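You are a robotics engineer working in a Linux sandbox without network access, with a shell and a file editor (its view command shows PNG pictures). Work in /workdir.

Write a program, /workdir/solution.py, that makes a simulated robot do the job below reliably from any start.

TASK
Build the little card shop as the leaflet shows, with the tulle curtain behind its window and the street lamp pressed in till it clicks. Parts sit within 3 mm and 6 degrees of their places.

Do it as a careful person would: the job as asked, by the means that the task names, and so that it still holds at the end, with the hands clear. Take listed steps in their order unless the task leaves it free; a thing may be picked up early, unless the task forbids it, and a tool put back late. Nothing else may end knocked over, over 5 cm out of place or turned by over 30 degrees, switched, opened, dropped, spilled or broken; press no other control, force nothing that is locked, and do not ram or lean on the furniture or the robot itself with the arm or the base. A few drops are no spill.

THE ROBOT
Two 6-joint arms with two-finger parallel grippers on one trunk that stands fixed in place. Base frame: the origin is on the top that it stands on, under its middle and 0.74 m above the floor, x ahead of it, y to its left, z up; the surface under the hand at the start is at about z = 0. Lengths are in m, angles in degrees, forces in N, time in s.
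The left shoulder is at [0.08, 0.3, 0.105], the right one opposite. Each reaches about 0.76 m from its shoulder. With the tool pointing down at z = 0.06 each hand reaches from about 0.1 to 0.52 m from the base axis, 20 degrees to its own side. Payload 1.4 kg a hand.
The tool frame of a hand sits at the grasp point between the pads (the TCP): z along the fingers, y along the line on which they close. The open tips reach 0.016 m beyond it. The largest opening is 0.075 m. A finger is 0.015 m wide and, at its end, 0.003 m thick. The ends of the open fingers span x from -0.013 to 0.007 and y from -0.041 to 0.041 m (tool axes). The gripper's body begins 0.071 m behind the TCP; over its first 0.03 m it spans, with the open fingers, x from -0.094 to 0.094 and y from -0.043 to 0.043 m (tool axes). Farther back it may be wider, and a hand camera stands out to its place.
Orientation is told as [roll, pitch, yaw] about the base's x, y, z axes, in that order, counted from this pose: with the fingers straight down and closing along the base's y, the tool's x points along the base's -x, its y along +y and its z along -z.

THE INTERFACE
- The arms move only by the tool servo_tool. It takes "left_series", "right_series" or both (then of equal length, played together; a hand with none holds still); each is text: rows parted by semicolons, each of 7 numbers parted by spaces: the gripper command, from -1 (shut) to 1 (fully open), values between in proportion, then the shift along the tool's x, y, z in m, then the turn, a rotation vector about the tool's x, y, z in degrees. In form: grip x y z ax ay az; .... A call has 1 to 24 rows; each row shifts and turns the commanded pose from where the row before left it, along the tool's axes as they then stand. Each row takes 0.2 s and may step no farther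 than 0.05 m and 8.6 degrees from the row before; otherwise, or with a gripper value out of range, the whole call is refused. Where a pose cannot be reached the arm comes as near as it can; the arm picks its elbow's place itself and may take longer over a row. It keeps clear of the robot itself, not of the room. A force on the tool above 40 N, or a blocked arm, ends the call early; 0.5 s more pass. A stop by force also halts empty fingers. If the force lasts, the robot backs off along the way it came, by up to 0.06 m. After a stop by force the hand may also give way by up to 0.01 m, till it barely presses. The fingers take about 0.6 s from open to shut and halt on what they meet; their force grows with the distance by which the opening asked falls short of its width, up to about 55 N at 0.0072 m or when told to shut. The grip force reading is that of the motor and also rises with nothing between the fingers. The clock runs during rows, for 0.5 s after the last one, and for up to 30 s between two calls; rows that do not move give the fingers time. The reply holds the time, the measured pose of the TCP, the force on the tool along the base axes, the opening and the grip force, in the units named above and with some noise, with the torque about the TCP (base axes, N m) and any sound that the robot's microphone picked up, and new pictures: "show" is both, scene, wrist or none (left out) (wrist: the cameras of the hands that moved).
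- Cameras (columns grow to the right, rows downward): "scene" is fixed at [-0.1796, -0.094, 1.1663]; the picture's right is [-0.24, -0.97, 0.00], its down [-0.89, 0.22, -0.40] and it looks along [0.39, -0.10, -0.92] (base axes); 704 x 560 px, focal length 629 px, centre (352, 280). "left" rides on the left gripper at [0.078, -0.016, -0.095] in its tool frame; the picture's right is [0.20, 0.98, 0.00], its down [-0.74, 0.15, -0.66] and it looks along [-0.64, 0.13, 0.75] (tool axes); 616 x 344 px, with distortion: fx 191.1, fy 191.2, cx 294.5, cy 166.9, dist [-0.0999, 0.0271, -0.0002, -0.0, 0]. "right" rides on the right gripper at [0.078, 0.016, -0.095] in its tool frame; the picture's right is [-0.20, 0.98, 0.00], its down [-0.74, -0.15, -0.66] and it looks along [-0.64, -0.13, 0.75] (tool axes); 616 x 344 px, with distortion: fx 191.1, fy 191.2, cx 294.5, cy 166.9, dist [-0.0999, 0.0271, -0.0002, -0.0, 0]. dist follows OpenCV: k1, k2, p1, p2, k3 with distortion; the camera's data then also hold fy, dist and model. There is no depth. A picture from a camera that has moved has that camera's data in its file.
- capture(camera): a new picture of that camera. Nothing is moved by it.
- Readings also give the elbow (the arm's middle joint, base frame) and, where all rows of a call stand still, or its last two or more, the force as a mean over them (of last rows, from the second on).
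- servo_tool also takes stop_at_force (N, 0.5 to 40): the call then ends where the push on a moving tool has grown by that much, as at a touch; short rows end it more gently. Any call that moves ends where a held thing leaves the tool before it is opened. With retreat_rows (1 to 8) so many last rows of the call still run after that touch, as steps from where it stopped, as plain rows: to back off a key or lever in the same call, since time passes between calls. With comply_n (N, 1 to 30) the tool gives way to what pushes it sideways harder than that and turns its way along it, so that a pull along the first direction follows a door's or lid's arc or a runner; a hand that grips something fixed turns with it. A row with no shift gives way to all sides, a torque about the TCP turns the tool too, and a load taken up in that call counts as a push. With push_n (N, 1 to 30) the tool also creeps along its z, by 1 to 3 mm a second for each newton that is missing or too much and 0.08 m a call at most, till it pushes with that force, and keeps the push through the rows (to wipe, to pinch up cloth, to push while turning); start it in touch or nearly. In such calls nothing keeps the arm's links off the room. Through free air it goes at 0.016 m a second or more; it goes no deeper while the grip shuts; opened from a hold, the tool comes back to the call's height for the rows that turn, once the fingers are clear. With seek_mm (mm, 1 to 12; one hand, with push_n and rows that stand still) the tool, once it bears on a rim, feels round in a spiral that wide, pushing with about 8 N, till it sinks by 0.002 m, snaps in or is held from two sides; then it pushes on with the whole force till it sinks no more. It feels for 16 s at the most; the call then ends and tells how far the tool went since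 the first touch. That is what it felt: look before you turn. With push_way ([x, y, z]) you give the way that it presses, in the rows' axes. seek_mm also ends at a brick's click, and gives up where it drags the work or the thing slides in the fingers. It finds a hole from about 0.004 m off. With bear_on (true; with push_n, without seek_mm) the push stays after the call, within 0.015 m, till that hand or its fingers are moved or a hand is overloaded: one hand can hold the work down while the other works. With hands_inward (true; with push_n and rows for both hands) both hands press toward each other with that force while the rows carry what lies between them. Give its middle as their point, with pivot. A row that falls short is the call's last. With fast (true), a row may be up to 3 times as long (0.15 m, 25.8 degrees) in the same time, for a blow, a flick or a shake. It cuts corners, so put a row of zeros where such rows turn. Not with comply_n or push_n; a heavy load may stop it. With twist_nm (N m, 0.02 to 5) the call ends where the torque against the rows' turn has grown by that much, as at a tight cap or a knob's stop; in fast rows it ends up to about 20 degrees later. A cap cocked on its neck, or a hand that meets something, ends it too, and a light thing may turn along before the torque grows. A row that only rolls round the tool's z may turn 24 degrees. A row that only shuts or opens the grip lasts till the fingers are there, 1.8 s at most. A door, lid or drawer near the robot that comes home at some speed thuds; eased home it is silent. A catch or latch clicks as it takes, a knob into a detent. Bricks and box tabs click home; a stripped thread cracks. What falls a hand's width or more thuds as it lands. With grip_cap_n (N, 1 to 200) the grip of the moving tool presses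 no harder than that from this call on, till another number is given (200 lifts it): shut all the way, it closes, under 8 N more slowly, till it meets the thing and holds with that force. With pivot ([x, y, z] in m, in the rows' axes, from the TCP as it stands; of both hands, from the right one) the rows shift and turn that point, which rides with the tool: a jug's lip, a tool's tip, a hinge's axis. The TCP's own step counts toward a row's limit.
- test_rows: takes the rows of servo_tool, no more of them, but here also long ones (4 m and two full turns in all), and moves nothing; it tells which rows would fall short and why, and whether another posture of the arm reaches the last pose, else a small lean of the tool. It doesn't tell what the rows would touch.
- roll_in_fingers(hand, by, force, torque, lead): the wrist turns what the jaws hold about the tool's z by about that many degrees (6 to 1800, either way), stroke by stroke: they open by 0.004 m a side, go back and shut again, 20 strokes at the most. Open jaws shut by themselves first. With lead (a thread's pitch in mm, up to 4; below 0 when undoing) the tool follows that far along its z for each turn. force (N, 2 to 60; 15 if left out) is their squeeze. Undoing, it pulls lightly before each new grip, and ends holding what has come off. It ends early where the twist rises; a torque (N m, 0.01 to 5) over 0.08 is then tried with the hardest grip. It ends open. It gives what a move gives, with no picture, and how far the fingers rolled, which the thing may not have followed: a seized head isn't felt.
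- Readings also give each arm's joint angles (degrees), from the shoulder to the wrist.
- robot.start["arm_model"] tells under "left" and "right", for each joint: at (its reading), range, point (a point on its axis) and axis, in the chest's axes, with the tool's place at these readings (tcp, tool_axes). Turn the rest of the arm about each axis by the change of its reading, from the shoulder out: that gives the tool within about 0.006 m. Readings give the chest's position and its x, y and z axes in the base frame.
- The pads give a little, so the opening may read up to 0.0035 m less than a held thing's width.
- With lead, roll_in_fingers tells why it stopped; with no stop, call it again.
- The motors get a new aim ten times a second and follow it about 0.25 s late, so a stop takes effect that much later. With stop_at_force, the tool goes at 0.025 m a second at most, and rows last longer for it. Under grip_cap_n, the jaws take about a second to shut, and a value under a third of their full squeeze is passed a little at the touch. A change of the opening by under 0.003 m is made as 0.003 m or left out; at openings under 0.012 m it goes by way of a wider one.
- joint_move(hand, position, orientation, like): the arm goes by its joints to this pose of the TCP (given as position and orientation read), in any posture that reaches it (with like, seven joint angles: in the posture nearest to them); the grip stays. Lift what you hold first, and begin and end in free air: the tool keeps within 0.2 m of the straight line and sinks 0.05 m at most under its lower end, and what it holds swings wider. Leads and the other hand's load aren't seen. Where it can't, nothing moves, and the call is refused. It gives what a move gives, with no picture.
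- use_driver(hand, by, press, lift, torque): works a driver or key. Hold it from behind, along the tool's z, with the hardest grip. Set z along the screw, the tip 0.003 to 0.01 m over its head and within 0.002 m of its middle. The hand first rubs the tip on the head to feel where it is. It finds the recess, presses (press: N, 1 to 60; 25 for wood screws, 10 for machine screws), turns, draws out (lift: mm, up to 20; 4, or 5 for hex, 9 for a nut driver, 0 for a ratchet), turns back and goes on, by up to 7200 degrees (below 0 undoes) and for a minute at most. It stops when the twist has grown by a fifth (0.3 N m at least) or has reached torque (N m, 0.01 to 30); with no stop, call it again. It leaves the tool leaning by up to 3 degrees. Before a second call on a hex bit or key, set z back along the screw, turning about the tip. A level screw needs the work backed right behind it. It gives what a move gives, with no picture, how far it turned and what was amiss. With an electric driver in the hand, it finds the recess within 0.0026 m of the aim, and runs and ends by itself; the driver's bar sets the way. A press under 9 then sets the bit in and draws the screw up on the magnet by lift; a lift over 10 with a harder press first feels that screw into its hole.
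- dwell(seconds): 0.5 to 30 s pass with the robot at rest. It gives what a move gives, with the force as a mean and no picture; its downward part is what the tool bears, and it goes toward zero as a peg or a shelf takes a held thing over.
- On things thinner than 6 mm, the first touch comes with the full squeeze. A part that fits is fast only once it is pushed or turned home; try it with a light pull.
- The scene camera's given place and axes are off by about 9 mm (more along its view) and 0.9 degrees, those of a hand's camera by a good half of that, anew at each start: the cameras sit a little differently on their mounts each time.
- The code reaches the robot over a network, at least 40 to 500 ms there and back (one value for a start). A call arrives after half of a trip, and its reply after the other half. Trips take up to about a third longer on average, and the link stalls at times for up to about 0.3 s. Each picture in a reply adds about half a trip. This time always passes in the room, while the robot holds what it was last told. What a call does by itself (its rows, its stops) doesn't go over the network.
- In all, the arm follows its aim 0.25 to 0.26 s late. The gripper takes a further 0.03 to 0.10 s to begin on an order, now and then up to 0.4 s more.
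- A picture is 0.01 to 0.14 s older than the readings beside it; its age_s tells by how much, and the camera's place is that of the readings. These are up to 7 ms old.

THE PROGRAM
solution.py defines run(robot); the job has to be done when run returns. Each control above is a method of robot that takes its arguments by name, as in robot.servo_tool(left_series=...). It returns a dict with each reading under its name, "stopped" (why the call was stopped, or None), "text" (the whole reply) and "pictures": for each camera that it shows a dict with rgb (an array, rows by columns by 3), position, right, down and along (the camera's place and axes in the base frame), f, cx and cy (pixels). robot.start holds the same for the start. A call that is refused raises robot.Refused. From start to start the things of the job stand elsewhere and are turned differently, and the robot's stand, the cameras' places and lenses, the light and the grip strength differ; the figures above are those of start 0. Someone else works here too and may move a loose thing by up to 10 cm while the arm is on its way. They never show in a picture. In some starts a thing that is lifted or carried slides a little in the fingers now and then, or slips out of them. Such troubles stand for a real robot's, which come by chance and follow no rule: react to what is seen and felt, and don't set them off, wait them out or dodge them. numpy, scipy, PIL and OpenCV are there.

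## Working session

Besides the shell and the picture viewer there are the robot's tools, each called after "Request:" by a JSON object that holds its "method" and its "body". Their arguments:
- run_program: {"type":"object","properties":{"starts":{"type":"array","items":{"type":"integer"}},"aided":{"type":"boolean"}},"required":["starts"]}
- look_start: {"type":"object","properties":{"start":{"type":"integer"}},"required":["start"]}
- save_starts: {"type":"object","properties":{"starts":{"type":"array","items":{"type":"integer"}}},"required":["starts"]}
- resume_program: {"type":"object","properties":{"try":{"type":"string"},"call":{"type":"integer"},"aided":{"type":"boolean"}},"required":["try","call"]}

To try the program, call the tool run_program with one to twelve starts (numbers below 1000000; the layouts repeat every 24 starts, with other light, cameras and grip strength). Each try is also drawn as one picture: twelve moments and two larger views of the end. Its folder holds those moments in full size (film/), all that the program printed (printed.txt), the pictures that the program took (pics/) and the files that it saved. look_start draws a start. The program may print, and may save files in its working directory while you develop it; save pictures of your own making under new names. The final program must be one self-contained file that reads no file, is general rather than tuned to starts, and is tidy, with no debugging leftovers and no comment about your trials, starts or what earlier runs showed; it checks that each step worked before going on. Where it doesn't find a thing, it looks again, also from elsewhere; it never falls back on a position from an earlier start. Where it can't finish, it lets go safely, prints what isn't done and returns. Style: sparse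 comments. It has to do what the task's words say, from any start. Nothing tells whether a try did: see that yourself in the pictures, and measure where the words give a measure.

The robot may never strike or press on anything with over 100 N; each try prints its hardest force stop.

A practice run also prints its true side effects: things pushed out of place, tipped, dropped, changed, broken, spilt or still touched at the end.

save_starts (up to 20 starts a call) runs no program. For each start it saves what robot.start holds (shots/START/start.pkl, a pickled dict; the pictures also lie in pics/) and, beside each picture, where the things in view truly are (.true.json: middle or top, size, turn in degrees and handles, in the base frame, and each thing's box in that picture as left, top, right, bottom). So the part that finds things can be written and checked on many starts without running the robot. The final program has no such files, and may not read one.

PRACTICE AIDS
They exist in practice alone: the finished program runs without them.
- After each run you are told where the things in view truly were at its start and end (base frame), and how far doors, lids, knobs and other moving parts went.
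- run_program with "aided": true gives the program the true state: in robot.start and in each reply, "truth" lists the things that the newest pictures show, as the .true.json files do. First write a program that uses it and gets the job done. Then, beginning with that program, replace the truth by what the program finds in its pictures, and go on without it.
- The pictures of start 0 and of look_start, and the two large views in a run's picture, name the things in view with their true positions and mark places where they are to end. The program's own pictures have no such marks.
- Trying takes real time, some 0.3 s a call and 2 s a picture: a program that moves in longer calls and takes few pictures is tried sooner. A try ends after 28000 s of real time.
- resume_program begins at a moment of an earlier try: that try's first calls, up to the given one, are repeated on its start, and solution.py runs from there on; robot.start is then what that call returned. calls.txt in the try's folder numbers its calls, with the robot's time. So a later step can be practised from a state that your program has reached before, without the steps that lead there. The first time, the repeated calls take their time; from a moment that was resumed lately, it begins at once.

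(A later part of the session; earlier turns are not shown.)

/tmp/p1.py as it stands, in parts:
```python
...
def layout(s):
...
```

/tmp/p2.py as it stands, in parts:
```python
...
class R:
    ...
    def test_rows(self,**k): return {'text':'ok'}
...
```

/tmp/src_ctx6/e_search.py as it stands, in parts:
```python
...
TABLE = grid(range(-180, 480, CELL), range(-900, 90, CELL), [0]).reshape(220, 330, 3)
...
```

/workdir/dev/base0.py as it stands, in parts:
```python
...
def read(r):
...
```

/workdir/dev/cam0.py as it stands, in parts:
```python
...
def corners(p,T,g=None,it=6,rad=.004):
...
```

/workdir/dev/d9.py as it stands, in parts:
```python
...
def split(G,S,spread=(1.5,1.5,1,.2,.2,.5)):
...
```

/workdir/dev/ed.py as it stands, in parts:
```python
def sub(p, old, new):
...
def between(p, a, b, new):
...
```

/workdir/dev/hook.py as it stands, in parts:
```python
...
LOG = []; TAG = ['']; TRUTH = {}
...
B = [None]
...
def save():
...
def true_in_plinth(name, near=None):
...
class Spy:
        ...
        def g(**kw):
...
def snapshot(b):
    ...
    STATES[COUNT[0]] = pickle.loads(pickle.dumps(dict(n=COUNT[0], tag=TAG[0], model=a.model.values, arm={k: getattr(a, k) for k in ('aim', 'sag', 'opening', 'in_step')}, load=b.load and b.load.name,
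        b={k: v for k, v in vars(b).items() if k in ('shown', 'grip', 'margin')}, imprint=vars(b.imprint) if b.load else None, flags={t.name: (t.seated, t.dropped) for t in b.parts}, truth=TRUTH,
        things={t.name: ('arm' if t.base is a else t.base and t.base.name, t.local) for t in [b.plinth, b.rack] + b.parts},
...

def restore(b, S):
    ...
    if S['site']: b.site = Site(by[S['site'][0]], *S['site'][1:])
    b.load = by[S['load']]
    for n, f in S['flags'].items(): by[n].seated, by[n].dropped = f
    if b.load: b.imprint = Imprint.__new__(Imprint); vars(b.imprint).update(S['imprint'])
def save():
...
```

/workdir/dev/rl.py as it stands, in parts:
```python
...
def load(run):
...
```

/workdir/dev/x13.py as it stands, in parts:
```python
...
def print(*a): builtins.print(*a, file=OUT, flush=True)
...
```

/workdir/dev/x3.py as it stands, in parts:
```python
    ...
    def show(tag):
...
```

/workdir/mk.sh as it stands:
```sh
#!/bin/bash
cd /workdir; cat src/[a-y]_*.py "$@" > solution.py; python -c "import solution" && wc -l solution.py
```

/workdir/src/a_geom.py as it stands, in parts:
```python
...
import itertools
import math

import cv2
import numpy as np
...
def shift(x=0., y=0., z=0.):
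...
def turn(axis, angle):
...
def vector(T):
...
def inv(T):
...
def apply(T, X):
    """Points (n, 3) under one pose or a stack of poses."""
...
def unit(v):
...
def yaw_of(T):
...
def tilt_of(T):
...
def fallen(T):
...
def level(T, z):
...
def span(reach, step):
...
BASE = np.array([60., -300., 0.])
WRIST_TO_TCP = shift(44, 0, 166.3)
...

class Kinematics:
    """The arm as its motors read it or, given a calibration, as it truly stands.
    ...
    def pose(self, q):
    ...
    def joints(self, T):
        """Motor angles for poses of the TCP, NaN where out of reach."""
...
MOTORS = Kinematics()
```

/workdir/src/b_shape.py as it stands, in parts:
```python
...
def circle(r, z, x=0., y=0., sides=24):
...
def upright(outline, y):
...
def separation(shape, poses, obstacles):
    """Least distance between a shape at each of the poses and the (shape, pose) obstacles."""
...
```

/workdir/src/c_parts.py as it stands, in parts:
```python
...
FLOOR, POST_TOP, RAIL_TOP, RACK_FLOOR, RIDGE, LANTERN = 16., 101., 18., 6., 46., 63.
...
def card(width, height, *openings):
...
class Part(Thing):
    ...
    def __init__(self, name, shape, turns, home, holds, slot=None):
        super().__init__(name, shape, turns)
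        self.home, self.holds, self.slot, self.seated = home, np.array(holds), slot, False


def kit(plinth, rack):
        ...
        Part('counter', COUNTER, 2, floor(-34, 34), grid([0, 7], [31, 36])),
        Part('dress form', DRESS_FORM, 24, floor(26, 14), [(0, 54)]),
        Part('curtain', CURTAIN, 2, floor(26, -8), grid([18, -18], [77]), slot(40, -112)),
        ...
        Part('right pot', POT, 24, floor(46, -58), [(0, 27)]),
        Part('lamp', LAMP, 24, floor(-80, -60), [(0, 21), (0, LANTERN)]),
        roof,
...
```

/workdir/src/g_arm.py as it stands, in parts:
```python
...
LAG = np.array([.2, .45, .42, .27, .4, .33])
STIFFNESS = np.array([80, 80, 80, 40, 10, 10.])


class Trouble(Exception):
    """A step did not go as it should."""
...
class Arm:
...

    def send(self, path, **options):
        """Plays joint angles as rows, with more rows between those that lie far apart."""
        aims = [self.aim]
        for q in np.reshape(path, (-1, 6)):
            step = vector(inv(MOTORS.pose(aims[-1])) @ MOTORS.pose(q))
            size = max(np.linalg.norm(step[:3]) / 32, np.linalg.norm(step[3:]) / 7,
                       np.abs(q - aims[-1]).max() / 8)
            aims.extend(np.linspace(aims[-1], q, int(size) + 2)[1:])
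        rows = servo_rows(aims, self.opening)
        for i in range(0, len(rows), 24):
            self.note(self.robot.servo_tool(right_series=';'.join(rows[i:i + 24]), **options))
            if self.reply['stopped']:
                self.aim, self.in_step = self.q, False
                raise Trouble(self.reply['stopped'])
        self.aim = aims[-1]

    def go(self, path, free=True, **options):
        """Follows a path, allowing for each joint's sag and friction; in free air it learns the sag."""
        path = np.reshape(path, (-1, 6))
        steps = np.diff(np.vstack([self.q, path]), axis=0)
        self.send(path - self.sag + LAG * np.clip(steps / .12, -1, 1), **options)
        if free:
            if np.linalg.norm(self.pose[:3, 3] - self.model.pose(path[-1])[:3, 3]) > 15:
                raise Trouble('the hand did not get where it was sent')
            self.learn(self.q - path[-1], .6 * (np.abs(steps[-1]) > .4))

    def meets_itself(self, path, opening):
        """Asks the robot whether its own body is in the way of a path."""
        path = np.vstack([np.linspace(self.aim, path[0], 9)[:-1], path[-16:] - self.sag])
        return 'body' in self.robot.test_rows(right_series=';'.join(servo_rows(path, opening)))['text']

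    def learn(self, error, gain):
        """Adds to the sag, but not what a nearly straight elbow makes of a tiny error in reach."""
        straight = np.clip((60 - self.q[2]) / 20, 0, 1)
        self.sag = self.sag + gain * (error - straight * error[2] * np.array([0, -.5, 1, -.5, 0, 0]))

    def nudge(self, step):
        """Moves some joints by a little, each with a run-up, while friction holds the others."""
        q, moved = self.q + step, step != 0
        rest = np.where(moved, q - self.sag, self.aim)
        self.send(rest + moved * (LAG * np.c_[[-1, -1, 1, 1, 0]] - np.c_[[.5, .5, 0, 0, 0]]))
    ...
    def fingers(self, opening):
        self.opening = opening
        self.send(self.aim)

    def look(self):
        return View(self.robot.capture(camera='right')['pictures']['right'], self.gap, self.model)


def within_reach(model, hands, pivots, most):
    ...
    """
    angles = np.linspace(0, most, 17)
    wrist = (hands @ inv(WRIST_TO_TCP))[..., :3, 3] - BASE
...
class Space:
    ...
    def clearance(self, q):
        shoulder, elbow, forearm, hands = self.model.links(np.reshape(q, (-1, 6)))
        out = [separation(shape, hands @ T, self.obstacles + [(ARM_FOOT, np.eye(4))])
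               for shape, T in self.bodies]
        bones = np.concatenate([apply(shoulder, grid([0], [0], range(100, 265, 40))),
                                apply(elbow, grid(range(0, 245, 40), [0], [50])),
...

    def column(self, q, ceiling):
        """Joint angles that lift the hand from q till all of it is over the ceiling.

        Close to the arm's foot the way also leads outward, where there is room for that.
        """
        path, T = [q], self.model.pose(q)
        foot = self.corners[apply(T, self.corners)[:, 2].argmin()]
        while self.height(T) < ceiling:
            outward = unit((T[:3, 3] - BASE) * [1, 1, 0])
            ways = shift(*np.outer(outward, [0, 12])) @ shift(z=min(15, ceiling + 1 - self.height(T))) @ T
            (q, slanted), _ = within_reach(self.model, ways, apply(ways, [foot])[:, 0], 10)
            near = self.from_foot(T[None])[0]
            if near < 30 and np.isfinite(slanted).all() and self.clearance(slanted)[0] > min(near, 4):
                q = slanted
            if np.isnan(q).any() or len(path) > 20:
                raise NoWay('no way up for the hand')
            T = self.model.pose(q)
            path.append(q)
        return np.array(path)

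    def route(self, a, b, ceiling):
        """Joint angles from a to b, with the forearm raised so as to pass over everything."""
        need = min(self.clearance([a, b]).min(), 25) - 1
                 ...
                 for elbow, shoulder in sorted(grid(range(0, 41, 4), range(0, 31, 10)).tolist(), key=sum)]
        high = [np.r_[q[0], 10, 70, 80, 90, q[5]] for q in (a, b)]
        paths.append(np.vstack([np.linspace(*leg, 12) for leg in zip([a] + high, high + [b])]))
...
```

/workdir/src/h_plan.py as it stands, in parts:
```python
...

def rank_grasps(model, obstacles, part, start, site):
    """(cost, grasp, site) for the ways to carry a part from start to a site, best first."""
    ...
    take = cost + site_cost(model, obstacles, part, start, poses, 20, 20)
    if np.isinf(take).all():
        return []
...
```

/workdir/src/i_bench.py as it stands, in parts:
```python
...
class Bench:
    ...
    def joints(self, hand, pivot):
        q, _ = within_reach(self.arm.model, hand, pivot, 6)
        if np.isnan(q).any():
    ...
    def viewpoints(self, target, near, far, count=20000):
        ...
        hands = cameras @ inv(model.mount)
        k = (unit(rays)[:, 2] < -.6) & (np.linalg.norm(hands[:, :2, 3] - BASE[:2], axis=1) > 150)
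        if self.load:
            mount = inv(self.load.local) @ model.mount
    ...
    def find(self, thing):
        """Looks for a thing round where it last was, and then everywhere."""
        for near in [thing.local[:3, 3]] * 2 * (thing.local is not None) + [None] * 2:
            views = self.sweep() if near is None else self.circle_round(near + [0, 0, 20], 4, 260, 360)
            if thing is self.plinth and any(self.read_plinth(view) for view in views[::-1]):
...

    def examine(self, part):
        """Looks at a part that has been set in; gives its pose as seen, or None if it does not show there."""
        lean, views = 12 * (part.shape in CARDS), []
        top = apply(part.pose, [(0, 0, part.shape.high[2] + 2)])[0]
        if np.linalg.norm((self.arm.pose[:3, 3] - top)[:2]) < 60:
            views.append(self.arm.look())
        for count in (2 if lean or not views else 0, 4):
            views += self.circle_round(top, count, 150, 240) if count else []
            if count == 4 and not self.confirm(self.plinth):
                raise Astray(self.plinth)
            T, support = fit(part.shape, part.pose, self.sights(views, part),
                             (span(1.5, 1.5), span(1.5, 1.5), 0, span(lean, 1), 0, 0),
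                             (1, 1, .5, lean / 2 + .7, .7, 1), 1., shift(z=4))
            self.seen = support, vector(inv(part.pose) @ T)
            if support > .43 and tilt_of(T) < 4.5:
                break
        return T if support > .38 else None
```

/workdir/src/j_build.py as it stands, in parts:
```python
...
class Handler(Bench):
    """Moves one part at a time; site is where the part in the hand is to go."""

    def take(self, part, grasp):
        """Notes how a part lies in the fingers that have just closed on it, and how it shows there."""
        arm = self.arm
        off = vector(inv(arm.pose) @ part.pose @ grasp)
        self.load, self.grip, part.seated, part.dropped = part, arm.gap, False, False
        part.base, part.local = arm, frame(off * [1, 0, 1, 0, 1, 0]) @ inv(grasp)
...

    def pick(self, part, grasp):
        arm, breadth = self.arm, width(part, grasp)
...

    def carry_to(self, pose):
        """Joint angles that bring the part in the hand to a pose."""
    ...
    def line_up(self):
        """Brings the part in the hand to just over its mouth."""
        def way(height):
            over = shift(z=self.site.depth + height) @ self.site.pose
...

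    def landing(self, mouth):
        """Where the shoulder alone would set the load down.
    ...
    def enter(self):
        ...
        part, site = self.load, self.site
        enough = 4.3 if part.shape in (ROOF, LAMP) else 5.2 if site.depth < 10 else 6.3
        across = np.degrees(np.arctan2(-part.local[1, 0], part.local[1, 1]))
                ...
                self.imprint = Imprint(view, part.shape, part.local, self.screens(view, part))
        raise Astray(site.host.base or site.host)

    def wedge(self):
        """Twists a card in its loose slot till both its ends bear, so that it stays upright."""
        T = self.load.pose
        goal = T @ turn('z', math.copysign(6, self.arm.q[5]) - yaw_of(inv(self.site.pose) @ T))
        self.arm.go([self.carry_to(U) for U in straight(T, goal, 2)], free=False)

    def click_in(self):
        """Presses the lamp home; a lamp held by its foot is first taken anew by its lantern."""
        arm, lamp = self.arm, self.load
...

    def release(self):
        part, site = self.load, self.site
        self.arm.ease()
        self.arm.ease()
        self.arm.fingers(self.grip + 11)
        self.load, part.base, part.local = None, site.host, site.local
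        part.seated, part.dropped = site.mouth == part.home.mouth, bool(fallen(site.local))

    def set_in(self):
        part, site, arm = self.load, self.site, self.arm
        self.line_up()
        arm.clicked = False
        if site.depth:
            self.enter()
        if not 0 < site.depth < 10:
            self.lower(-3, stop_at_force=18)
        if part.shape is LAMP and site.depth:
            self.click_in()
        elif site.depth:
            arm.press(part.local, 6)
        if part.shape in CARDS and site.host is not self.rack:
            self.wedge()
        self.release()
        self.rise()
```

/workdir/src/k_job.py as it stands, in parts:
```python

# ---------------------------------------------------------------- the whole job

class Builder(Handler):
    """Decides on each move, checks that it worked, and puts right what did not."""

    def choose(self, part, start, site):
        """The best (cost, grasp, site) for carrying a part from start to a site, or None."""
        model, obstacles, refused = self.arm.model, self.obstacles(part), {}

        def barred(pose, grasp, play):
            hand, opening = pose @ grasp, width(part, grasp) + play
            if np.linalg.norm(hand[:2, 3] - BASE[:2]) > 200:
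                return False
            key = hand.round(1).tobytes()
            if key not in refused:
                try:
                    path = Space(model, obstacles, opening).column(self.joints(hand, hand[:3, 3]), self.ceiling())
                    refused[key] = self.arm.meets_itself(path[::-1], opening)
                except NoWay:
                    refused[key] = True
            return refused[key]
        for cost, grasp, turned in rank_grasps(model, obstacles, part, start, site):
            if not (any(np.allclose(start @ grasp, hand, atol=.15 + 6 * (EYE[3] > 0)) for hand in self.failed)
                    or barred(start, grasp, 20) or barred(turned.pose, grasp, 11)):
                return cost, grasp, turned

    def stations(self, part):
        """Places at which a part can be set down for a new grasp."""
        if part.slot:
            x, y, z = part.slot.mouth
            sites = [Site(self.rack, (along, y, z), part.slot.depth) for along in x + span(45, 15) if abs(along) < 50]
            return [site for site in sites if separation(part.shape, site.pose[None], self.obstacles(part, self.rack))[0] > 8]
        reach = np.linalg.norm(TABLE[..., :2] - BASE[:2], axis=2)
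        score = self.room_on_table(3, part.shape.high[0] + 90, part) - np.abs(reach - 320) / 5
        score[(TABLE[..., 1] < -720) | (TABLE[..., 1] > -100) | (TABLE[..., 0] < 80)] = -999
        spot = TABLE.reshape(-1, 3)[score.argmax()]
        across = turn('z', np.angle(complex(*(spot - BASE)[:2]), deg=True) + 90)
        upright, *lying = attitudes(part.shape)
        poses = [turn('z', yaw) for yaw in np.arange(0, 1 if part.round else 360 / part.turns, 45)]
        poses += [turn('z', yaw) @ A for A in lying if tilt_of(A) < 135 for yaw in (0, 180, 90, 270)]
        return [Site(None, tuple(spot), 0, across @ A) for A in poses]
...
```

```bash
cd /workdir && cp -r src /tmp/src_ctx8 && cat dev/ed.py && cd dev && cat > /tmp/e1.py <<'E'
from ed import *
sub('a_geom.py','import math\n','import math\nimport re\n')
sub('g_arm.py','STIFFNESS =','MOST_SAG = np.array([.6, 2, 3, 1.5, .6, .6])\nSTIFFNESS =')
between('g_arm.py','    def send(self','    def nudge(','''    def send(self, path, **options):
        """Plays joint angles as rows, with more rows between those far apart; tells whether all were reached."""
        aims, reached = [self.aim], True
        for q in np.reshape(path, (-1, 6)):
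            step = vector(inv(MOTORS.pose(aims[-1])) @ MOTORS.pose(q))
            size = max(np.linalg.norm(step[:3]) / 32, np.linalg.norm(step[3:]) / 7,
                       np.abs(q - aims[-1]).max() / 8)
            aims.extend(np.linspace(aims[-1], q, int(size) + 2)[1:])
        rows = servo_rows(aims, self.opening)
        for i in range(0, len(rows), 24):
            self.note(self.robot.servo_tool(right_series=';'.join(rows[i:i + 24]), **options))
            if self.reply['stopped']:
                self.aim, self.in_step = self.q, False
                raise Trouble(self.reply['stopped'])
            reached &= 'out of reach' not in self.reply['text']
        self.aim, self.in_step = (aims[-1], self.in_step) if reached else (self.q - self.sag, False)
        return reached

    def go(self, path, free=True, **options):
        """Follows a path, allowing for each joint's sag and friction; in free air it learns the sag."""
        path = np.reshape(path, (-1, 6))
        steps = np.diff(np.vstack([self.q, path]), axis=0)
        if self.send(path - self.sag + LAG * np.clip(steps / .12, -1, 1), **options) and free:
            self.learn(self.q - path[-1], .6 * (np.abs(steps[-1]) > .4))
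        if free and np.linalg.norm(self.pose[:3, 3] - self.model.pose(path[-1])[:3, 3]) > 18:
            self.in_step = False
            raise Trouble('the hand did not get where it was sent')

    def falls_short(self, path, opening):
        """Asks the robot whether it can follow a path, on which its own body may be in the way."""
        path = np.vstack([np.linspace(self.aim, path[0], 9)[:-1], np.subtract(path[-17:], self.sag)])
        text = self.robot.test_rows(right_series=';'.join(servo_rows(path, opening)))['text']
        return any(int(row) > 7 for row in re.findall(r'\\d+', text.split('(')[0]))

    def learn(self, error, gain):
        """Adds to the sag, but not what a nearly straight elbow makes of a tiny error in reach."""
        straight = np.clip((60 - self.q[2]) / 20, 0, 1)
        error = error - straight * error[2] * np.array([0, -.5, 1, -.5, 0, 0])
        self.sag = np.clip(self.sag + gain * error, -MOST_SAG, MOST_SAG)

''')
sub('g_arm.py','''        self.opening = opening
        self.send(self.aim)
''','''        self.opening = opening
        self.send(self.aim, grip_cap_n=200)

    def slacken(self):
        """Holds on with hardly any force."""
        self.send([self.aim] * 4, grip_cap_n=1)
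''')
sub('g_arm.py','angles = np.linspace(0, most, 17)','angles = np.arange(0, most + .1, .4)')
sub('g_arm.py','''        out = [separation(shape, hands @ T, self.obstacles + [(ARM_FOOT, np.eye(4))])
               for shape, T in self.bodies]
''','''        out = [separation(shape, hands @ T, self.obstacles) for shape, T in self.bodies] + [self.from_foot(hands) + 8]
''')
between('g_arm.py','    def column(','    def route(','''    def column(self, q, ceiling):
        """Joint angles that lift the hand from q till all of it is over the ceiling.

        It steps aside where the joints or the arm's foot do not let it go straight up.
        """
        path, T = [q], self.model.pose(q)
        foot = self.corners[apply(T, self.corners)[:, 2].argmin()]
        while self.height(T) < ceiling:
            ways = shift(*SIDESTEPS.T, min(15, ceiling + 1 - self.height(T))) @ T
            q, lean = within_reach(self.model, ways, apply(ways, [foot])[:, 0], 10)
            k = np.flatnonzero(np.isfinite(q).all(1))
            if not len(k) or len(path) > 20:
                raise NoWay('no way up for the hand')
            if k[0] or lean[0] > 3 or self.from_foot(ways[:1])[0] < 30:
                cost = ((SIDESTEPS[k] ** 2).sum(1) / 200 + lean[k] / 3 - self.from_foot(self.model.pose(q[k])) / 6
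                        + 20 * np.exp(-self.clearance(q[k]) / 2.5))
                k = k[cost.argsort()]
            path.append(q[k[0]])
            T = self.model.pose(path[-1])
        return np.array(path)

''')
sub('g_arm.py','class Trouble(','SIDESTEPS = np.vstack([(0, 0)] + [circle(r, 0, sides=10)[:, :2] for r in (7, 15, 25, 36)])\n\n\nclass Trouble(')
sub('g_arm.py','10, 10.])\n\n\nSIDESTEPS','10, 10.])\nSIDESTEPS')
E
PYTHONPATH=. python /tmp/e1.py; cd ..; ./mk.sh dev/hook.py dev/x6.py; cat /tmp/p1.py | head -40; cat dev/lib.py | head -20; cat dev/resume.py
```

```text
def sub(p, old, new):
    p='/workdir/'+p;s=open(p).read(); assert s.count(old)==1, (p, old[:60], s.count(old)); open(p,'w').write(s.replace(old,new))
def between(p, a, b, new):
    p='/workdir/'+p;s=open(p).read(); i=s.index(a); j=s.index(b, i) if b else len(s); open(p,'w').write(s[:i]+new+s[j:])
1911 solution.py
import sys;sys.path.insert(0,'/workdir/dev')
from lib import *
import json
NAMES={'counter':'little shop counter','dress form':'little dress form','lamp':'little street lamp','roof':'lattice roof','chimney':'brick chimney','left pot':'little rose pot','right pot':'little rose pot'}
def layout(s):
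    t=json.load(open(f'/workdir/shots/{s}/pics/000_scene.true.json'))['things']
    d={}
    for x in t: d.setdefault(x['name'],[]).append(shift(x['centre'][0]*1000,x['centre'][1]*1000,0)@turn('z',x['yaw']))
    plinth=Thing('plinth',PLINTH);plinth.put(d['shop plinth'][0]);rack=Thing('rack',RACK);rack.put(d['shop front wall'][0]@shift(0,-56));P=kit(plinth,rack)
    for p in P:
        if p.slot is not None: p.put(p.slot.pose,rack)
        elif d.get(NAMES[p.name]): p.put(d[NAMES[p.name]].pop())
    return plinth,rack,P
if __name__=='__main__':
  m=Kinematics(USUAL)
  for s in range(24):
    t0=time.time();plinth,rack,P=layout(s);out=[]
    fw=P[7];J=[]
    for side in (0,180):
        G=shift(0,0,76)@turn('z',side)@DOWN;J+=['%4.0f>%4.0f'%(m.joints(fw.pose@G)[5],m.joints(fw.home.pose@G)[5])]
    for p in P:
        if p.local is None: out.append(p.name[:5]+':-');p.put(p.home.pose,p.home.host);continue
        obs=[(t.shape,t.pose) for t in [plinth,rack]+P if t is not p and t.local is not None]
        R=rank_grasps(m,obs,p,p.pose,p.home)
        nm=p.name.replace('left ','l').replace('right ','r')[:4]
        if not R or R[0][0]>3.5 or p.name=="lamp": out.append(f"{nm}:{R[0][0]:.1f}/{np.degrees(np.arcsin(R[0][1][2,0])):.0f}/{R[0][1][2,3]:.0f}" if R else f"{nm}:XXXX")
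        p.put(p.home.pose,p.home.host)
    print(s,'plinth',vector(plinth.pose)[[0,1,5]].round(),*J,' '.join(out),'%.0fs'%(time.time()-t0),flush=True)
import sys,pickle,glob,time
sys.path.insert(0,'/workdir/dev')
for _f in sorted(glob.glob('/workdir/src/[a-y]_*.py')): exec(compile(open(_f).read(),_f,'exec'))
np.set_printoptions(precision=2,suppress=True,linewidth=190)
from sheet import sheet
def zoom(v,uv,S=5,pad=15,size=None,pts=(),gam=.75,flip=True):
    lo=np.floor(uv.min(0)-pad).astype(int);hi=np.ceil(uv.max(0)+pad).astype(int)
    if size: c=(lo+hi)/2;S=min(size[0]/(hi[0]-lo[0]),size[1]/(hi[1]-lo[1]));lo=c-np.array(size)/S/2;wh=size
    else: wh=tuple(((hi-lo)*S).astype(int))
    A=np.array([[S,0,-lo[0]*S],[0,S,-lo[1]*S]],float)
    if flip: A=-A;A[:,2]+=np.array(wh)-1
    im=cv2.warpAffine((255*(v.rgb[...,::-1]/255)**gam).astype(np.uint8),A,tuple(int(x) for x in wh),flags=cv2.INTER_CUBIC)
    for P,col in pts:
        for p in P@A[:,:2].T+A[:,2]: cv2.circle(im,tuple((p*16).astype(int).tolist()),12,col,-1,cv2.LINE_AA,4)
    return im
def param_fit(build,x,sig,groups,reaches=(4,2.5,2,1.5,1.5),h=.05):
    """build(x)->Shape ; groups: list of dict(T,prior,spread,sights). joint fit of shape params and poses"""
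    x=np.array(x,float)+np.random.default_rng(0).uniform(.002,.01,len(x));x0=x.copy();n=len(x);N=n+6*len(groups);sig=np.array(sig,float)
    for reach in reaches:
        S=build(x);JJ=[];OO=[]
"""usage: resume.py RUN CALL -> dev/_state.py"""
import sys,pickle,glob,base64
C,S=pickle.load(open(glob.glob(f'/workdir/runs/{sys.argv[1]}*/calls.pkl')[0],'rb'))
print(sorted(S))
open('/workdir/dev/_state.py','w').write('\nimport base64\nRESUME = pickle.loads(base64.b64decode(%r))\n'%base64.b64encode(pickle.dumps(S[int(sys.argv[2])])))Traceback (most recent call last):
  File "/tmp/e1.py", line 2, in <module>
    sub('a_geom.py','import math\n','import math\nimport re\n')
    ~~~^^^^^^^^^^^^^^^^^^^^^^^^^^^^^^^^^^^^^^^^^^^^^^^^^^^^^^^^
  File "/workdir/dev/ed.py", line 2, in sub
    p='/workdir/'+p;s=open(p).read(); assert s.count(old)==1, (p, old[:60], s.count(old)); open(p,'w').write(s.replace(old,new))
                      ~~~~^^^
FileNotFoundError: [Errno 2] No such file or directory: '/workdir/a_geom.py'
```

```bash
cd /workdir/dev && sed -i "s#p='/workdir/'+p;#p='/workdir/'+('' if '/' in p else 'src/')+p;#" ed.py && PYTHONPATH=. python /tmp/e1.py && cat > /tmp/e2.py <<'E'
from ed import *
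# parts
sub('c_parts.py',"floor(26, 14), [(0, 54)])","floor(26, 14), [(0, 54), (0, 63)])")
sub('c_parts.py',"[(0, 21), (0, LANTERN)]","[(0, 23), (0, LANTERN)]")
sub('c_parts.py','''        self.home, self.holds, self.slot, self.seated = home, np.array(holds), slot, False
''','''        self.home, self.holds, self.slot = home, np.array(holds), slot
        self.seated, self.settings, self.failures = False, 0, []

    @property
    def depth(self):
        """How deep it sits in what carries it."""
        return next((site.depth for site in (self.home, self.slot) if site and site.host is self.base), 0)
''')
# plan
between('h_plan.py','def rank_grasps(','    if np.isinf(take).all()','''def rank_grasps(model, obstacles, part, start, depth, site):
    """(cost, grasp, site) for the ways to carry a part from start, where it sits that deep, to a site; best first."""
    poses, side, tilt, cost = grasps(part, bool(fallen(start)))
    for grasp in part.failures:
        cost += 4 * (np.linalg.norm(vector(inv(grasp) @ poses), axis=1) < 12)
    take = cost + site_cost(model, obstacles, part, start, poses, depth + 6, 20)
''')
# bench
sub('i_bench.py',"self.arm.model, hand, pivot, 6)","self.arm.model, hand, pivot, 12)")
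sub('i_bench.py','''        k = (unit(rays)[:, 2] < -.6) & (np.linalg.norm(hands[:, :2, 3] - BASE[:2], axis=1) > 150)
''','''        k = (unit(rays)[:, 2] < -.6) & (from_base(hands) > 150) & (from_base(hands @ inv(WRIST_TO_TCP)) > 115)
''')
sub('a_geom.py','''class Kinematics:''','''def from_base(T):
    return np.linalg.norm(T[..., :2, 3] - BASE[:2], axis=-1)


class Kinematics:''')
sub('i_bench.py','''        for near in [thing.local[:3, 3]] * 2 * (thing.local is not None) + [None] * 2:
''','''        for n, near in enumerate([thing.local[:3, 3]] * 2 * (thing.local is not None) + [None] * 2):
            thing.dropped |= n > 0 and thing.shape in FALLEN
''')
between('i_bench.py','    def examine(',None,'''    def examine(self, part):
        """Looks at a part that has been set in; gives its pose as seen, or None if it does not show there.

        A card may lean in its slot, stand anywhere along the rack's, or hang by one corner in its own.
        """
        racked, views = part.base is self.rack, []
        lean = 12 * (racked or part.shape in CARDS)
        tries = [(span(15 if racked else 1.5, 1.5), span(1.5, 1.5), 0, span(lean, 1), 0, 0)]
        if lean and not racked:
            tries.append((span(12, 1.5), 0, (2, 4, 6), span(12, 3), (-9, -7, -5, -3, 3, 5, 7, 9), 0))
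        top = apply(part.pose, [(0, 0, part.shape.high[2] + 2)])[0]
        if np.linalg.norm((self.arm.pose[:3, 3] - top)[:2]) < 60:
            views.append(self.arm.look())
        for count in (2 if lean or not views else 0, 4):
            views += self.circle_round(top, count, 150, 240) if count else []
            host = self.rack if racked else self.plinth
            if count == 4 and not self.confirm(host):
                raise Astray(host)
            fits = [fit(part.shape, part.pose, self.sights(views, part), ranges, spread, 1., shift(z=4))
                    for ranges, spread in zip(tries, [(1 + 8 * racked, 1, .5, lean / 2 + .7, .7, 1), (8, 1, 4, 6, 6, 1)])]
            T, support = fits[-1] if fits[-1][1] > fits[0][1] + .08 else fits[0]
            self.seen = support, vector(inv(part.pose) @ T), [f[1] for f in fits]
            if support > .43 and tilt_of(T) < 2.5:
                break
        return T if support > .38 else None
''')
# build
between('j_build.py','    def pick(self','    def carry_to(','''    def close_on(self, part, grasp):
        arm, breadth = self.arm, width(part, grasp)
        arm.opening = breadth + 20
        self.travel(self.approach(part, grasp)[0])
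        views = [arm.look()]
        self.spot(part, views, 9)
        arm.go(self.approach(part, grasp))
        views.append(arm.look())
        self.spot(part, views, 4.5)
        hand = part.pose @ grasp
        arm.go(arm.model.joints(straight(arm.pose, arm.model.pose(self.joints(hand, hand[:3, 3])))), stop_at_force=15)
        arm.ease()
        arm.fingers(0)
        if abs(arm.gap + 1 - breadth) > 1.5 + breadth / 6:
            raise Trouble('the fingers did not close on it')
        self.take(part, grasp)

    def lift(self, depth):
        """Draws the part in the hand out of its seat and up."""
        start = self.load.pose
        self.arm.go([self.carry_to(T) for T in straight(start, shift(z=depth + 4) @ start, 4)])
        self.rise()
        self.check_load(self.arm.look())

''')
between('j_build.py','        def way(height):','    def landing(','''        def way():
            over = shift(z=self.site.depth + 10) @ self.site.pose
            return self.way_down(over @ inv(self.load.local), over[:3, 3])
        self.travel(way()[0])
        self.sight()
        self.arm.go(way())
        self.sight()

''')
sub('j_build.py',"enough = 4.3 if part.shape in (ROOF, LAMP) else 5.2 if site.depth < 10 else 6.3","enough = {ROOF: 4.3, LAMP: 3.9}.get(part.shape, 5.2 if site.depth < 10 else 6.3)")
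sub('j_build.py','''        raise Astray(site.host.base or site.host)
''','''        self.missing.append(site.host.base or site.host)
        raise Trouble('it would not go in')
''')
between('j_build.py','    def wedge(','    def click_in(','''    def wedge(self):
        """Twists a card in its loose slot till both its ends bear, so that it stays upright."""
        T, roll = self.load.pose, self.arm.q[5]
        self.twist = math.copysign(5, roll if abs(roll) > 105 else -self.twist)
        goal = T @ turn('z', self.twist - yaw_of(inv(self.site.pose) @ T))
        self.arm.go([self.carry_to(U) for U in straight(T, goal, 2)], free=False)

''')
between('j_build.py','    def release(',None,'''    def release(self):
        part, site, arm = self.load, self.site, self.arm
        arm.ease()
        arm.ease()
        if part.slot:
            arm.slacken()
        arm.fingers(self.grip + 11)
        self.load, part.base, part.local = None, site.host, site.local
        part.seated, part.dropped = site.host is part.home.host, bool(fallen(site.local))
        part.settings += part.seated

    def settle(self):
        """Presses the part in the hand to the bottom of its seat and lets go of it."""
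        part, site = self.load, self.site
        if part.shape is LAMP and site.depth:
            self.click_in()
        elif site.depth:
            self.arm.press(part.local, 6)
        if part.shape in CARDS and site.host is not self.rack:
            self.wedge()
        self.release()
        self.unchecked += [part] * bool(site.depth)
        self.rise()

    def set_in(self):
        self.line_up()
        self.arm.clicked = False
        if self.site.depth:
            self.enter()
        if not 0 < self.site.depth < 10:
            self.lower(-3, stop_at_force=18)
        self.settle()
''')
sub('j_build.py','''    """Moves one part at a time; site is where the part in the hand is to go."""
''','''    """Moves one part at a time; site is where the part in the hand is to go."""

    def __init__(self, robot):
        super().__init__(robot)
        self.site = self.grasp = self.grip = self.imprint = None
        self.twist, self.missing, self.unchecked = 1, [], []
''')
sub('j_build.py',"self.load, self.grip, part.seated, part.dropped = part, arm.gap, False, False","self.load, self.grasp, self.grip, part.seated, part.dropped = part, grasp, arm.gap, False, False")
open('/workdir/src/k_job.py','w').write('''

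# ---------------------------------------------------------------- the whole job

class Builder(Handler):
    """Decides on each move, checks that it worked, and puts right what did not."""

    def passable(self, part, pose, depth, grasp, play):
        """Tells whether the hand can get down to a part that sits so deep at a pose, and up again with it."""
        hand, opening = pose @ grasp, width(part, grasp) + play
        space = Space(self.arm.model, self.obstacles(part), opening, (part.shape, inv(grasp)))
        try:
            way = space.column(self.joints(shift(z=depth + 6) @ hand, pose[:3, 3] + [0, 0, depth]), self.ceiling() + 12)
            if (space.clearance(way)[1:] < 1).any():
                return False
            if from_base(hand) > 200:
                return True
            ends = [self.joints(T, T[:3, 3]) for T in (hand @ shift(z=-25), hand)]
        except NoWay:
            return False
        return not self.arm.falls_short([*way[::-1], *ends], opening)

    def choose(self, part, start, depth, site):
        """The best (cost, grasp, site) for carrying a part from start to a site, or None."""
        for cost, grasp, turned in rank_grasps(self.arm.model, self.obstacles(part), part, start, depth, site):
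            if self.passable(part, turned.pose, site.depth, grasp, 11) and self.passable(part, start, depth, grasp, 20):
                return cost, grasp, turned

    def stations(self, part):
        """Places at which a part can be set down for a new grasp."""
        if part.slot:
            x, y, z = part.slot.mouth
            sites = [Site(self.rack, (along, y, z), part.slot.depth, turn('z', yaw))
                     for along in x + span(90, 15) for yaw in range(0, 360 // part.turns, 180)
                     if abs(along) + part.shape.high[0] < 84]
            return [site for site in sites if separation(part.shape, site.pose[None], self.obstacles(part, self.rack))[0] > 8]
        reach = np.linalg.norm(TABLE[..., :2] - BASE[:2], axis=2)
        score = self.room_on_table(3, part.shape.high[0] + 90, part) - np.abs(reach - 320) / 5
        score[(TABLE[..., 1] < -720) | (TABLE[..., 1] > -100) | (TABLE[..., 0] < 80)] = -999
        spot = TABLE.reshape(-1, 3)[score.argmax()]
        across = turn('z', np.angle(complex(*(spot - BASE)[:2]), deg=True) + 90)
        upright, *lying = attitudes(part.shape)
        poses = [turn('z', yaw) for yaw in np.arange(0, 1 if part.round else 360 / part.turns, 45)]
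        poses += [turn('z', yaw) @ A for A in lying if tilt_of(A) < 135 for yaw in (0, 180, 90, 270)]
        return [Site(None, tuple(spot), 0, across @ A) for A in poses]

    def plan(self, part, away):
        """The grasp and the site for a part's next move: home or, where that is awkward or it is to go away, a station."""
        lying = fallen(part.pose)
        ways = [] if lying or away else [self.choose(part, part.pose, part.depth, part.home)]
        for station in self.stations(part) if not any(ways) or ways[0][0] > 8 else ():
            if fallen(station.pose) and (any(ways) or not lying):
                break
            way = self.choose(part, part.pose, part.depth, station)
            onward = way and ((20,) if fallen(station.pose) else self.choose(part, station.pose, station.depth, part.home))
            if onward:
                ways.append((way[0] + onward[0] + 3, *way[1:]))
        if not any(ways):
            raise NoWay('no grasp will do')
        self.cost = min(way[0] for way in ways if way)
        return min(filter(None, ways), key=lambda way: way[0])[1:]

    def refuge(self):
        """The best station for the part in the hand, as it is held."""
        part, grasp = self.load, inv(self.load.local)
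        sites = [site.turned(angle) for site in self.stations(part) if not fallen(site.local)
                 for angle in np.arange(0, 360, 360 / part.turns)]
        costs = [site_cost(self.arm.model, self.obstacles(), part, site.pose, grasp[None], site.depth + 4, 11)[0]
                 for site in sites]
        for k in np.argsort(costs + self.random.uniform(0, 1, len(costs))):
            if np.isfinite(costs[k]) and self.passable(part, sites[k].pose, sites[k].depth, grasp, 11):
                return sites[k]
        return self.site

    def fetch(self, part, away=False):
        """Picks a part up; a card that only leans in its place is set upright there."""
        grasp, self.site = self.plan(part, away)
        if part.shape is ROOF and self.site.host:
            over = shift(z=30) @ self.site.pose
            self.travel(self.way_down(over @ grasp, over[:3, 3])[0])
            self.track(self.plinth, self.arm.look())
        depth, off = part.depth, vector(inv(self.site.pose) @ part.pose)
        self.grasp = grasp
        self.close_on(part, grasp)
        if part.shape in CARDS and self.site.host is part.home.host and np.abs(off[[0, 2, 4, 5]]).max() < 2.5:
            self.arm.go([self.carry_to(T) for T in straight(part.pose, self.site.pose, 2)], free=False)
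            self.settle()
        else:
            self.lift(depth)

    def covers(self, part):
        """The parts that have been set in after a part and keep the hand from it."""
        later = self.parts[self.parts.index(part) + 1:]
        return [other for other in later if other.seated and other.shape in (FRONT_WALL, ROOF, CHIMNEY, SIGN)]

    def inspect(self, part):
        """Checks that a part stands upright where it was set; if not, notes how it stands."""
        seen = part.pose if part.shape is LAMP else self.examine(part)
        if seen is None:
            return self.lose(part)
        off = vector(inv(part.pose) @ seen)
        strict = part.shape in CARDS and part.settings < 7 and not self.covers(part)
        if part.base is self.rack:
            part.put(part.pose @ shift(off[0]), self.rack)
        elif tilt_of(seen) > (3 if strict else 6) or np.abs(off[:3]).max() > 3:
            print(f'The {part.name} does not stand right; it is taken again.')
            part.put(seen, part.base)
            part.seated = False

    def lose(self, part):
        part.put(level(part.pose, 0))
        part.seated, part.dropped = False, True
        self.missing.append(part)

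    def recover(self, trouble):
        """Gets the hand clear after trouble, and looks for what has gone astray."""
        arm, part = self.arm, self.load
        arm.ease()
        if part and arm.gap < self.grip / 2:
            self.load = None
            self.lose(part)
        if not self.load and arm.opening == 0:
            arm.fingers(arm.gap + 11)
        if self.load and np.linalg.norm(self.offset()[:2]) < 12 and self.offset()[2] < self.site.depth:
            self.lower(self.site.depth + 6)
        self.rise()
        self.look_for_missing()
        if self.load and not isinstance(trouble, Astray):
            self.site = self.refuge()

    def look_for_missing(self):
        while self.missing:
            self.find(self.missing[-1])
            self.missing = [thing for thing in self.missing if thing is not self.missing[-1]]

    def advance(self, part):
        """Takes the next step with a part."""
        if self.missing:
            self.look_for_missing()
        elif self.load:
            self.set_in()
            if part.seated and part.shape in (GATE, LAMP):
                self.unchecked += [card for card in self.parts if card.seated and card.shape in CARDS and card is not part]
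        elif self.unchecked:
            self.inspect(part)
            self.unchecked.remove(part)
        elif self.covers(part):
            self.fetch(self.covers(part)[-1], away=True)
        else:
            self.fetch(part)

    def due(self):
        """The part to be worked on next, or None when all is done."""
        return next(filter(None, [self.load, *self.unchecked, *(part for part in self.parts if not part.seated)]), None)

    def work(self, due):
        """Works on the parts that due() names, and deals with trouble a few times for each."""
        troubles, pending = [], None
        for _ in range(250):
            part = due()
            if not part:
                return
            try:
                if pending:
                    self.recover(pending)
                    pending = None
                else:
                    self.grasp = self.grasp if self.load else None
                    self.advance(part)
            except Trouble as trouble:
                print(f'Trouble with the {part.name}: {trouble}.')
                troubles, pending = troubles + [part], trouble
                if isinstance(trouble, Astray):
                    self.missing.append(trouble.thing)
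                elif self.grasp is not None:
                    part.failures.append(self.grasp)
                if troubles.count(part) > 6:
                    break
        raise Trouble(f'the {part.name} could not be set in')

    def let_go(self):
        """Sets down what the hand still holds, and gets the hand clear."""
        if self.load:
            self.missing = []
            with contextlib.suppress(Trouble):
                self.recover(None)
                self.work(lambda: self.load)
        if self.load:
            with contextlib.suppress(Trouble):
                self.arm.go([self.carry_to(shift(z=-h) @ self.load.pose) for h in np.arange(4, self.load.pose[2, 3] + 6, 4)],
                            free=False, stop_at_force=6)
            self.arm.fingers(self.grip + 11)
            self.load = None
        self.travel(PARKED)


def run(robot):
    builder = Builder(robot)
    try:
        builder.survey()
        builder.work(builder.due)
    except (Trouble, robot.Refused) as trouble:
        print(f'Stopping: {trouble}.')
    with contextlib.suppress(Trouble, robot.Refused):
        builder.let_go()
    undone = [part.name for part in builder.parts if not part.seated]
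    print(f'Not done: {", ".join(undone)}.' if undone else 'The shop is built.')
''')
sub('g_arm.py','MOST_SAG =','PARKED = np.array([0, 10, 70, 80, 90, 0.])\nMOST_SAG =')
sub('g_arm.py',"high = [np.r_[q[0], 10, 70, 80, 90, q[5]] for q in (a, b)]","high = [np.r_[q[0], PARKED[1:5], q[5]] for q in (a, b)]")
E
PYTHONPATH=. python /tmp/e2.py; cd ..; ./mk.sh; cat > /tmp/p2.py <<'E'
import sys;sys.path.insert(0,'/tmp')
from p1 import *
class R:
    start=pickle.load(open('/workdir/shots/0/start.pkl','rb'));n=0
    def test_rows(self,**k): R.n+=1;return {'text':'ok'}
def one(s):
    b=Builder(R());b.plinth,b.rack,b.parts=layout(s);b.margin=14;R.n=0
    if s==2: b.parts[1].put(shift(118,-274,0))
    out=[];t0=time.time()
    for p in b.parts:
        if p.local is None: out.append(p.name+' ?');p.put(p.home.pose,p.home.host);continue
        for k in range(3):
            try: g,site=b.plan(p,False)
            except Trouble as e: out.append(p.name+' XXX');p.put(p.home.pose,p.home.host);break
            if k or site.host is not p.home.host or b.cost>5: out.append('%s %.1f t%.0f%s'%(p.name,b.cost,np.degrees(np.arcsin(g[2,0])),'' if site.host is p.home.host else ' >%s %.0f'%(np.round(site.mouth[:2]),yaw_of(site.local))))
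            p.base,p.local=site.host,site.local
            if site.host is p.home.host: break
    return '%d %s  %.0fs %d'%(s,' | '.join(out),time.time()-t0,R.n)
from multiprocessing import Pool
with Pool(4) as P:
    for l in P.imap(one,map(int,sys.argv[1:])): print(l,flush=True)
E
nproc; OMP_NUM_THREADS=1 OPENBLAS_NUM_THREADS=1 python /tmp/p2.py $(seq 0 23)
```

```text
1891 solution.py
2
0   10s 1
1   9s 2
2 dress form 6.8 t20 | front wall 5.7 t-0  12s 8
3   10s 4
4   11s 3
5   10s 6
6   11s 5
7   11s 4
8   10s 1
9 right wall 6.7 t-5  10s 9
10   11s 4
11 left pot 7.6 t15 | right pot 8.9 t30  15s 9
12   9s 2
13   10s 5
14 chimney ?  9s 2
15 counter 7.9 t-20  10s 5
16 counter 6.2 t-5 | front wall 7.7 t10 >[15 56] 180 | front wall 1.8 t-10  13s 3
17   11s 3
18   11s 6
19 front wall 5.6 t-0  11s 7
20 sign 6.2 t-15  9s 7
21 front wall 5.9 t-0 >[15 56] 180 | front wall 1.9 t-10  12s 2
22   8s 2
23 lamp 7.4 t-35 >[ 348. -456.] 122 | lamp 0.8 t-0  8s 6
```

```bash
cd /workdir/dev && cat > /tmp/e3.py <<'E'
from ed import *
sub('k_job.py','''            self.set_in()
            if part.seated and part.shape in (GATE, LAMP):
                self.unchecked += [card for card in self.parts if card.seated and card.shape in CARDS and card is not part]
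''','''            self.set_in()
''')
sub('k_job.py','''        elif self.covers(part):
''','''        elif self.shaken and part.shape in (FRONT_WALL, ROOF):
            self.unchecked, self.shaken = [card for card in self.parts if card.seated and card.shape in CARDS], False
        elif self.covers(part):
''')
sub('j_build.py',"self.twist, self.missing, self.unchecked = 1, [], []","self.twist, self.missing, self.unchecked, self.shaken = 1, [], [], False")
sub('j_build.py',"        self.unchecked += [part] * bool(site.depth)\n","        self.unchecked += [part] * bool(site.depth)\n        self.shaken |= part.seated\n")
sub('dev/hook.py',"if k in ('shown', 'grip', 'margin')}","if k in ('shown', 'grip', 'margin', 'grasp', 'twist', 'shaken')}, unchecked=[p.name for p in b.unchecked]")
sub('dev/hook.py',"    b.load = by[S['load']]\n","    b.load = by[S['load']]; b.unchecked = [by[n] for n in S.get('unchecked', [])]\n")
E
PYTHONPATH=. python /tmp/e3.py; cat > x6.py <<'E'

import builtins
def print(*a): builtins.print(*a, file=OUT, flush=True)

def wrap_print(name, show, cls=Builder, before=False):
    f = getattr(cls, name)
    def g(self, *a, **k):
        if before: show(self, *a)
        r = f(self, *a, **k)
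        if not before: show(self, *a)
        return r
    setattr(cls, name, g)
def rel(b): return vector(inv(b.site.pose) @ b.load.pose)
def F(b): return b.arm.reply['right_ft_force']
def truth_of(b, part):
    if not TRUTH or 'shop plinth' not in TRUTH or part.base is b.rack: return ''
    want = inv(b.plinth.pose) @ part.pose; t = true_in_plinth(part.name, want)
    return 'TRUE %s tilt %s' % (t[0] - vector(want)[[0, 1, 2, 5]], t[1]) if len(t) else ''
def show_load(b, v):
    d = getattr(b.imprint, 'dbg', None); b.imprint.dbg = None
    if d and d[1] > d[0] + .04: print('   load', len(LOG) - 1, '%.2f %.2f' % d[:2], d[2], 'SLID' if d[1] >= d[0] + .1 else '')
wrap_print('lower', lambda b, h: print('   lower %.0f' % h, rel(b), 'F', F(b)))
wrap_print('wedge', lambda b: print('   wedge', rel(b), 'F', F(b)))
wrap_print('check_load', show_load)
wrap_print('track_plinth', lambda b, v: print('   plinth', vector(b.plinth.pose)[[0, 1, 2, 5]], np.array(v.dbg).round(2)))
wrap_print('locate', lambda b, t, *a: print('   locate', t.name, len(LOG) - 1, '%.2f' % b.support, vector(t.pose)[[0, 1, 2, 5]]))
wrap_print('search', lambda b, t, *a: print('   search', t.name, '%.2f %.2f' % b.found, '' if t.local is None else 'tilt %.0f' % tilt_of(t.pose)))
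wrap_print('press', lambda a, p, f: print('   press', f, rel(B[0]), 'F', F(B[0])), Arm)
wrap_print('close_on', lambda b, p, g: print('==', p.name, 'cost %.1f' % b.cost, 'tilt %.0f' % np.degrees(np.arcsin(g[2, 0])), g[:3, 3], 'to', np.round(b.site.mouth), 'pic', len(LOG), 'call', COUNT[0]), before=True)
wrap_print('lift', lambda b, d: print('   gap %.1f force %.0f' % (b.arm.gap, b.arm.reply['right_grip_force']), 'call', snapshot(b)))
wrap_print('take', lambda b, p, g: print('   take', vector(b.shown @ g), vector(p.local @ g)))
wrap_print('examine', lambda b, p: print(' examine', p.name, '%.2f' % b.seen[0], b.seen[1].round(1), truth_of(b, p), 'pic', len(LOG), np.round(b.seen[2], 2)))
wrap_print('click_in', lambda b: (b.arm.look(), print(' clicked', truth_of(b, b.load))))
wrap_print('advance', lambda b, p: (TAG.__setitem__(0, p.name), snapshot(b)), before=True)
wrap_print('recover', lambda b, t: print(' recover', COUNT[0], len(LOG)), before=True)
wrap_print('survey', lambda b: TAG.__setitem__(0, 'survey'), before=True)
_init = Builder.__init__
def _init2(self, robot):
    _init(self, robot); B[0] = self
    if RESUME: restore(self, RESUME); self.survey = lambda: None
Builder.__init__ = _init2
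_run = run


def run(robot):
    global OUT; OUT = open('dev.txt', 'w')
    try:
        _run(Spy(robot)); B[0].arm.look(); print('t', B[0].arm.reply['t'])
    except Exception:
        import traceback; print('CRASH', traceback.format_exc())
    finally:
        save(); OUT.close()
E
cat > sum.py <<'E'
import sys,glob,re
for f in sorted(glob.glob('/workdir/runs/%03d_*start*/dev.txt'%int(sys.argv[1]))):
    if len(sys.argv)>2 and f.split('start')[1].split('/')[0] not in sys.argv[2:]: continue
    t=open(f).read();out=[];last=None;name=''
    for l in t.split('\n'):
        if l.startswith('=='): name=l[3:].split(' cost')[0];tries=0;cur=len(out);out.append('')
        if re.match(r'   lower (-2|75|-4|2) ',l) and name:
            tries+=1
            if tries>2: out[cur]='%s x%d'%(name,tries)
        if 'SLID' in l: out.append('slid '+name+re.sub(' +',' ',l[l.index('['):-5]))
        if '!! call' in l and 'snap' not in l and 'left the' not in l and 'stopped' not in l: out.append('!'+re.sub(r'.*\(row \d+: |.*\[','',l)[:22])
        m=re.match(r' (examine|clicked) ?(.*?) ?([\d.]+ \[.*?\])? ?TRUE \[(.*?)\] tilt (\d+)',l)
        if m:
            v=[float(x) for x in m[4].split()]
            if max(map(abs,v[:2]))>2.4 or abs(v[2])>1.6 or int(m[5])>3: out.append('BAD %s %s t%s'%(m[2] or 'lamp',[round(x) for x in v[:3]],m[5]))
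        if l and not l.startswith((' ','==')) and l!=last: out.append(l.replace('Trouble with the ','T:').replace(' does not stand right; it is taken again.',' redo')[:90]);last=l
    o2=[]
    for o in out:
        if o and (not o2 or o2[-1]!=o): o2.append(o)
    print(f.split('/')[3][4:],' | '.join(o2))
E
cd ..; ./mk.sh dev/hook.py dev/x6.py
```

```text
2037 solution.py
```

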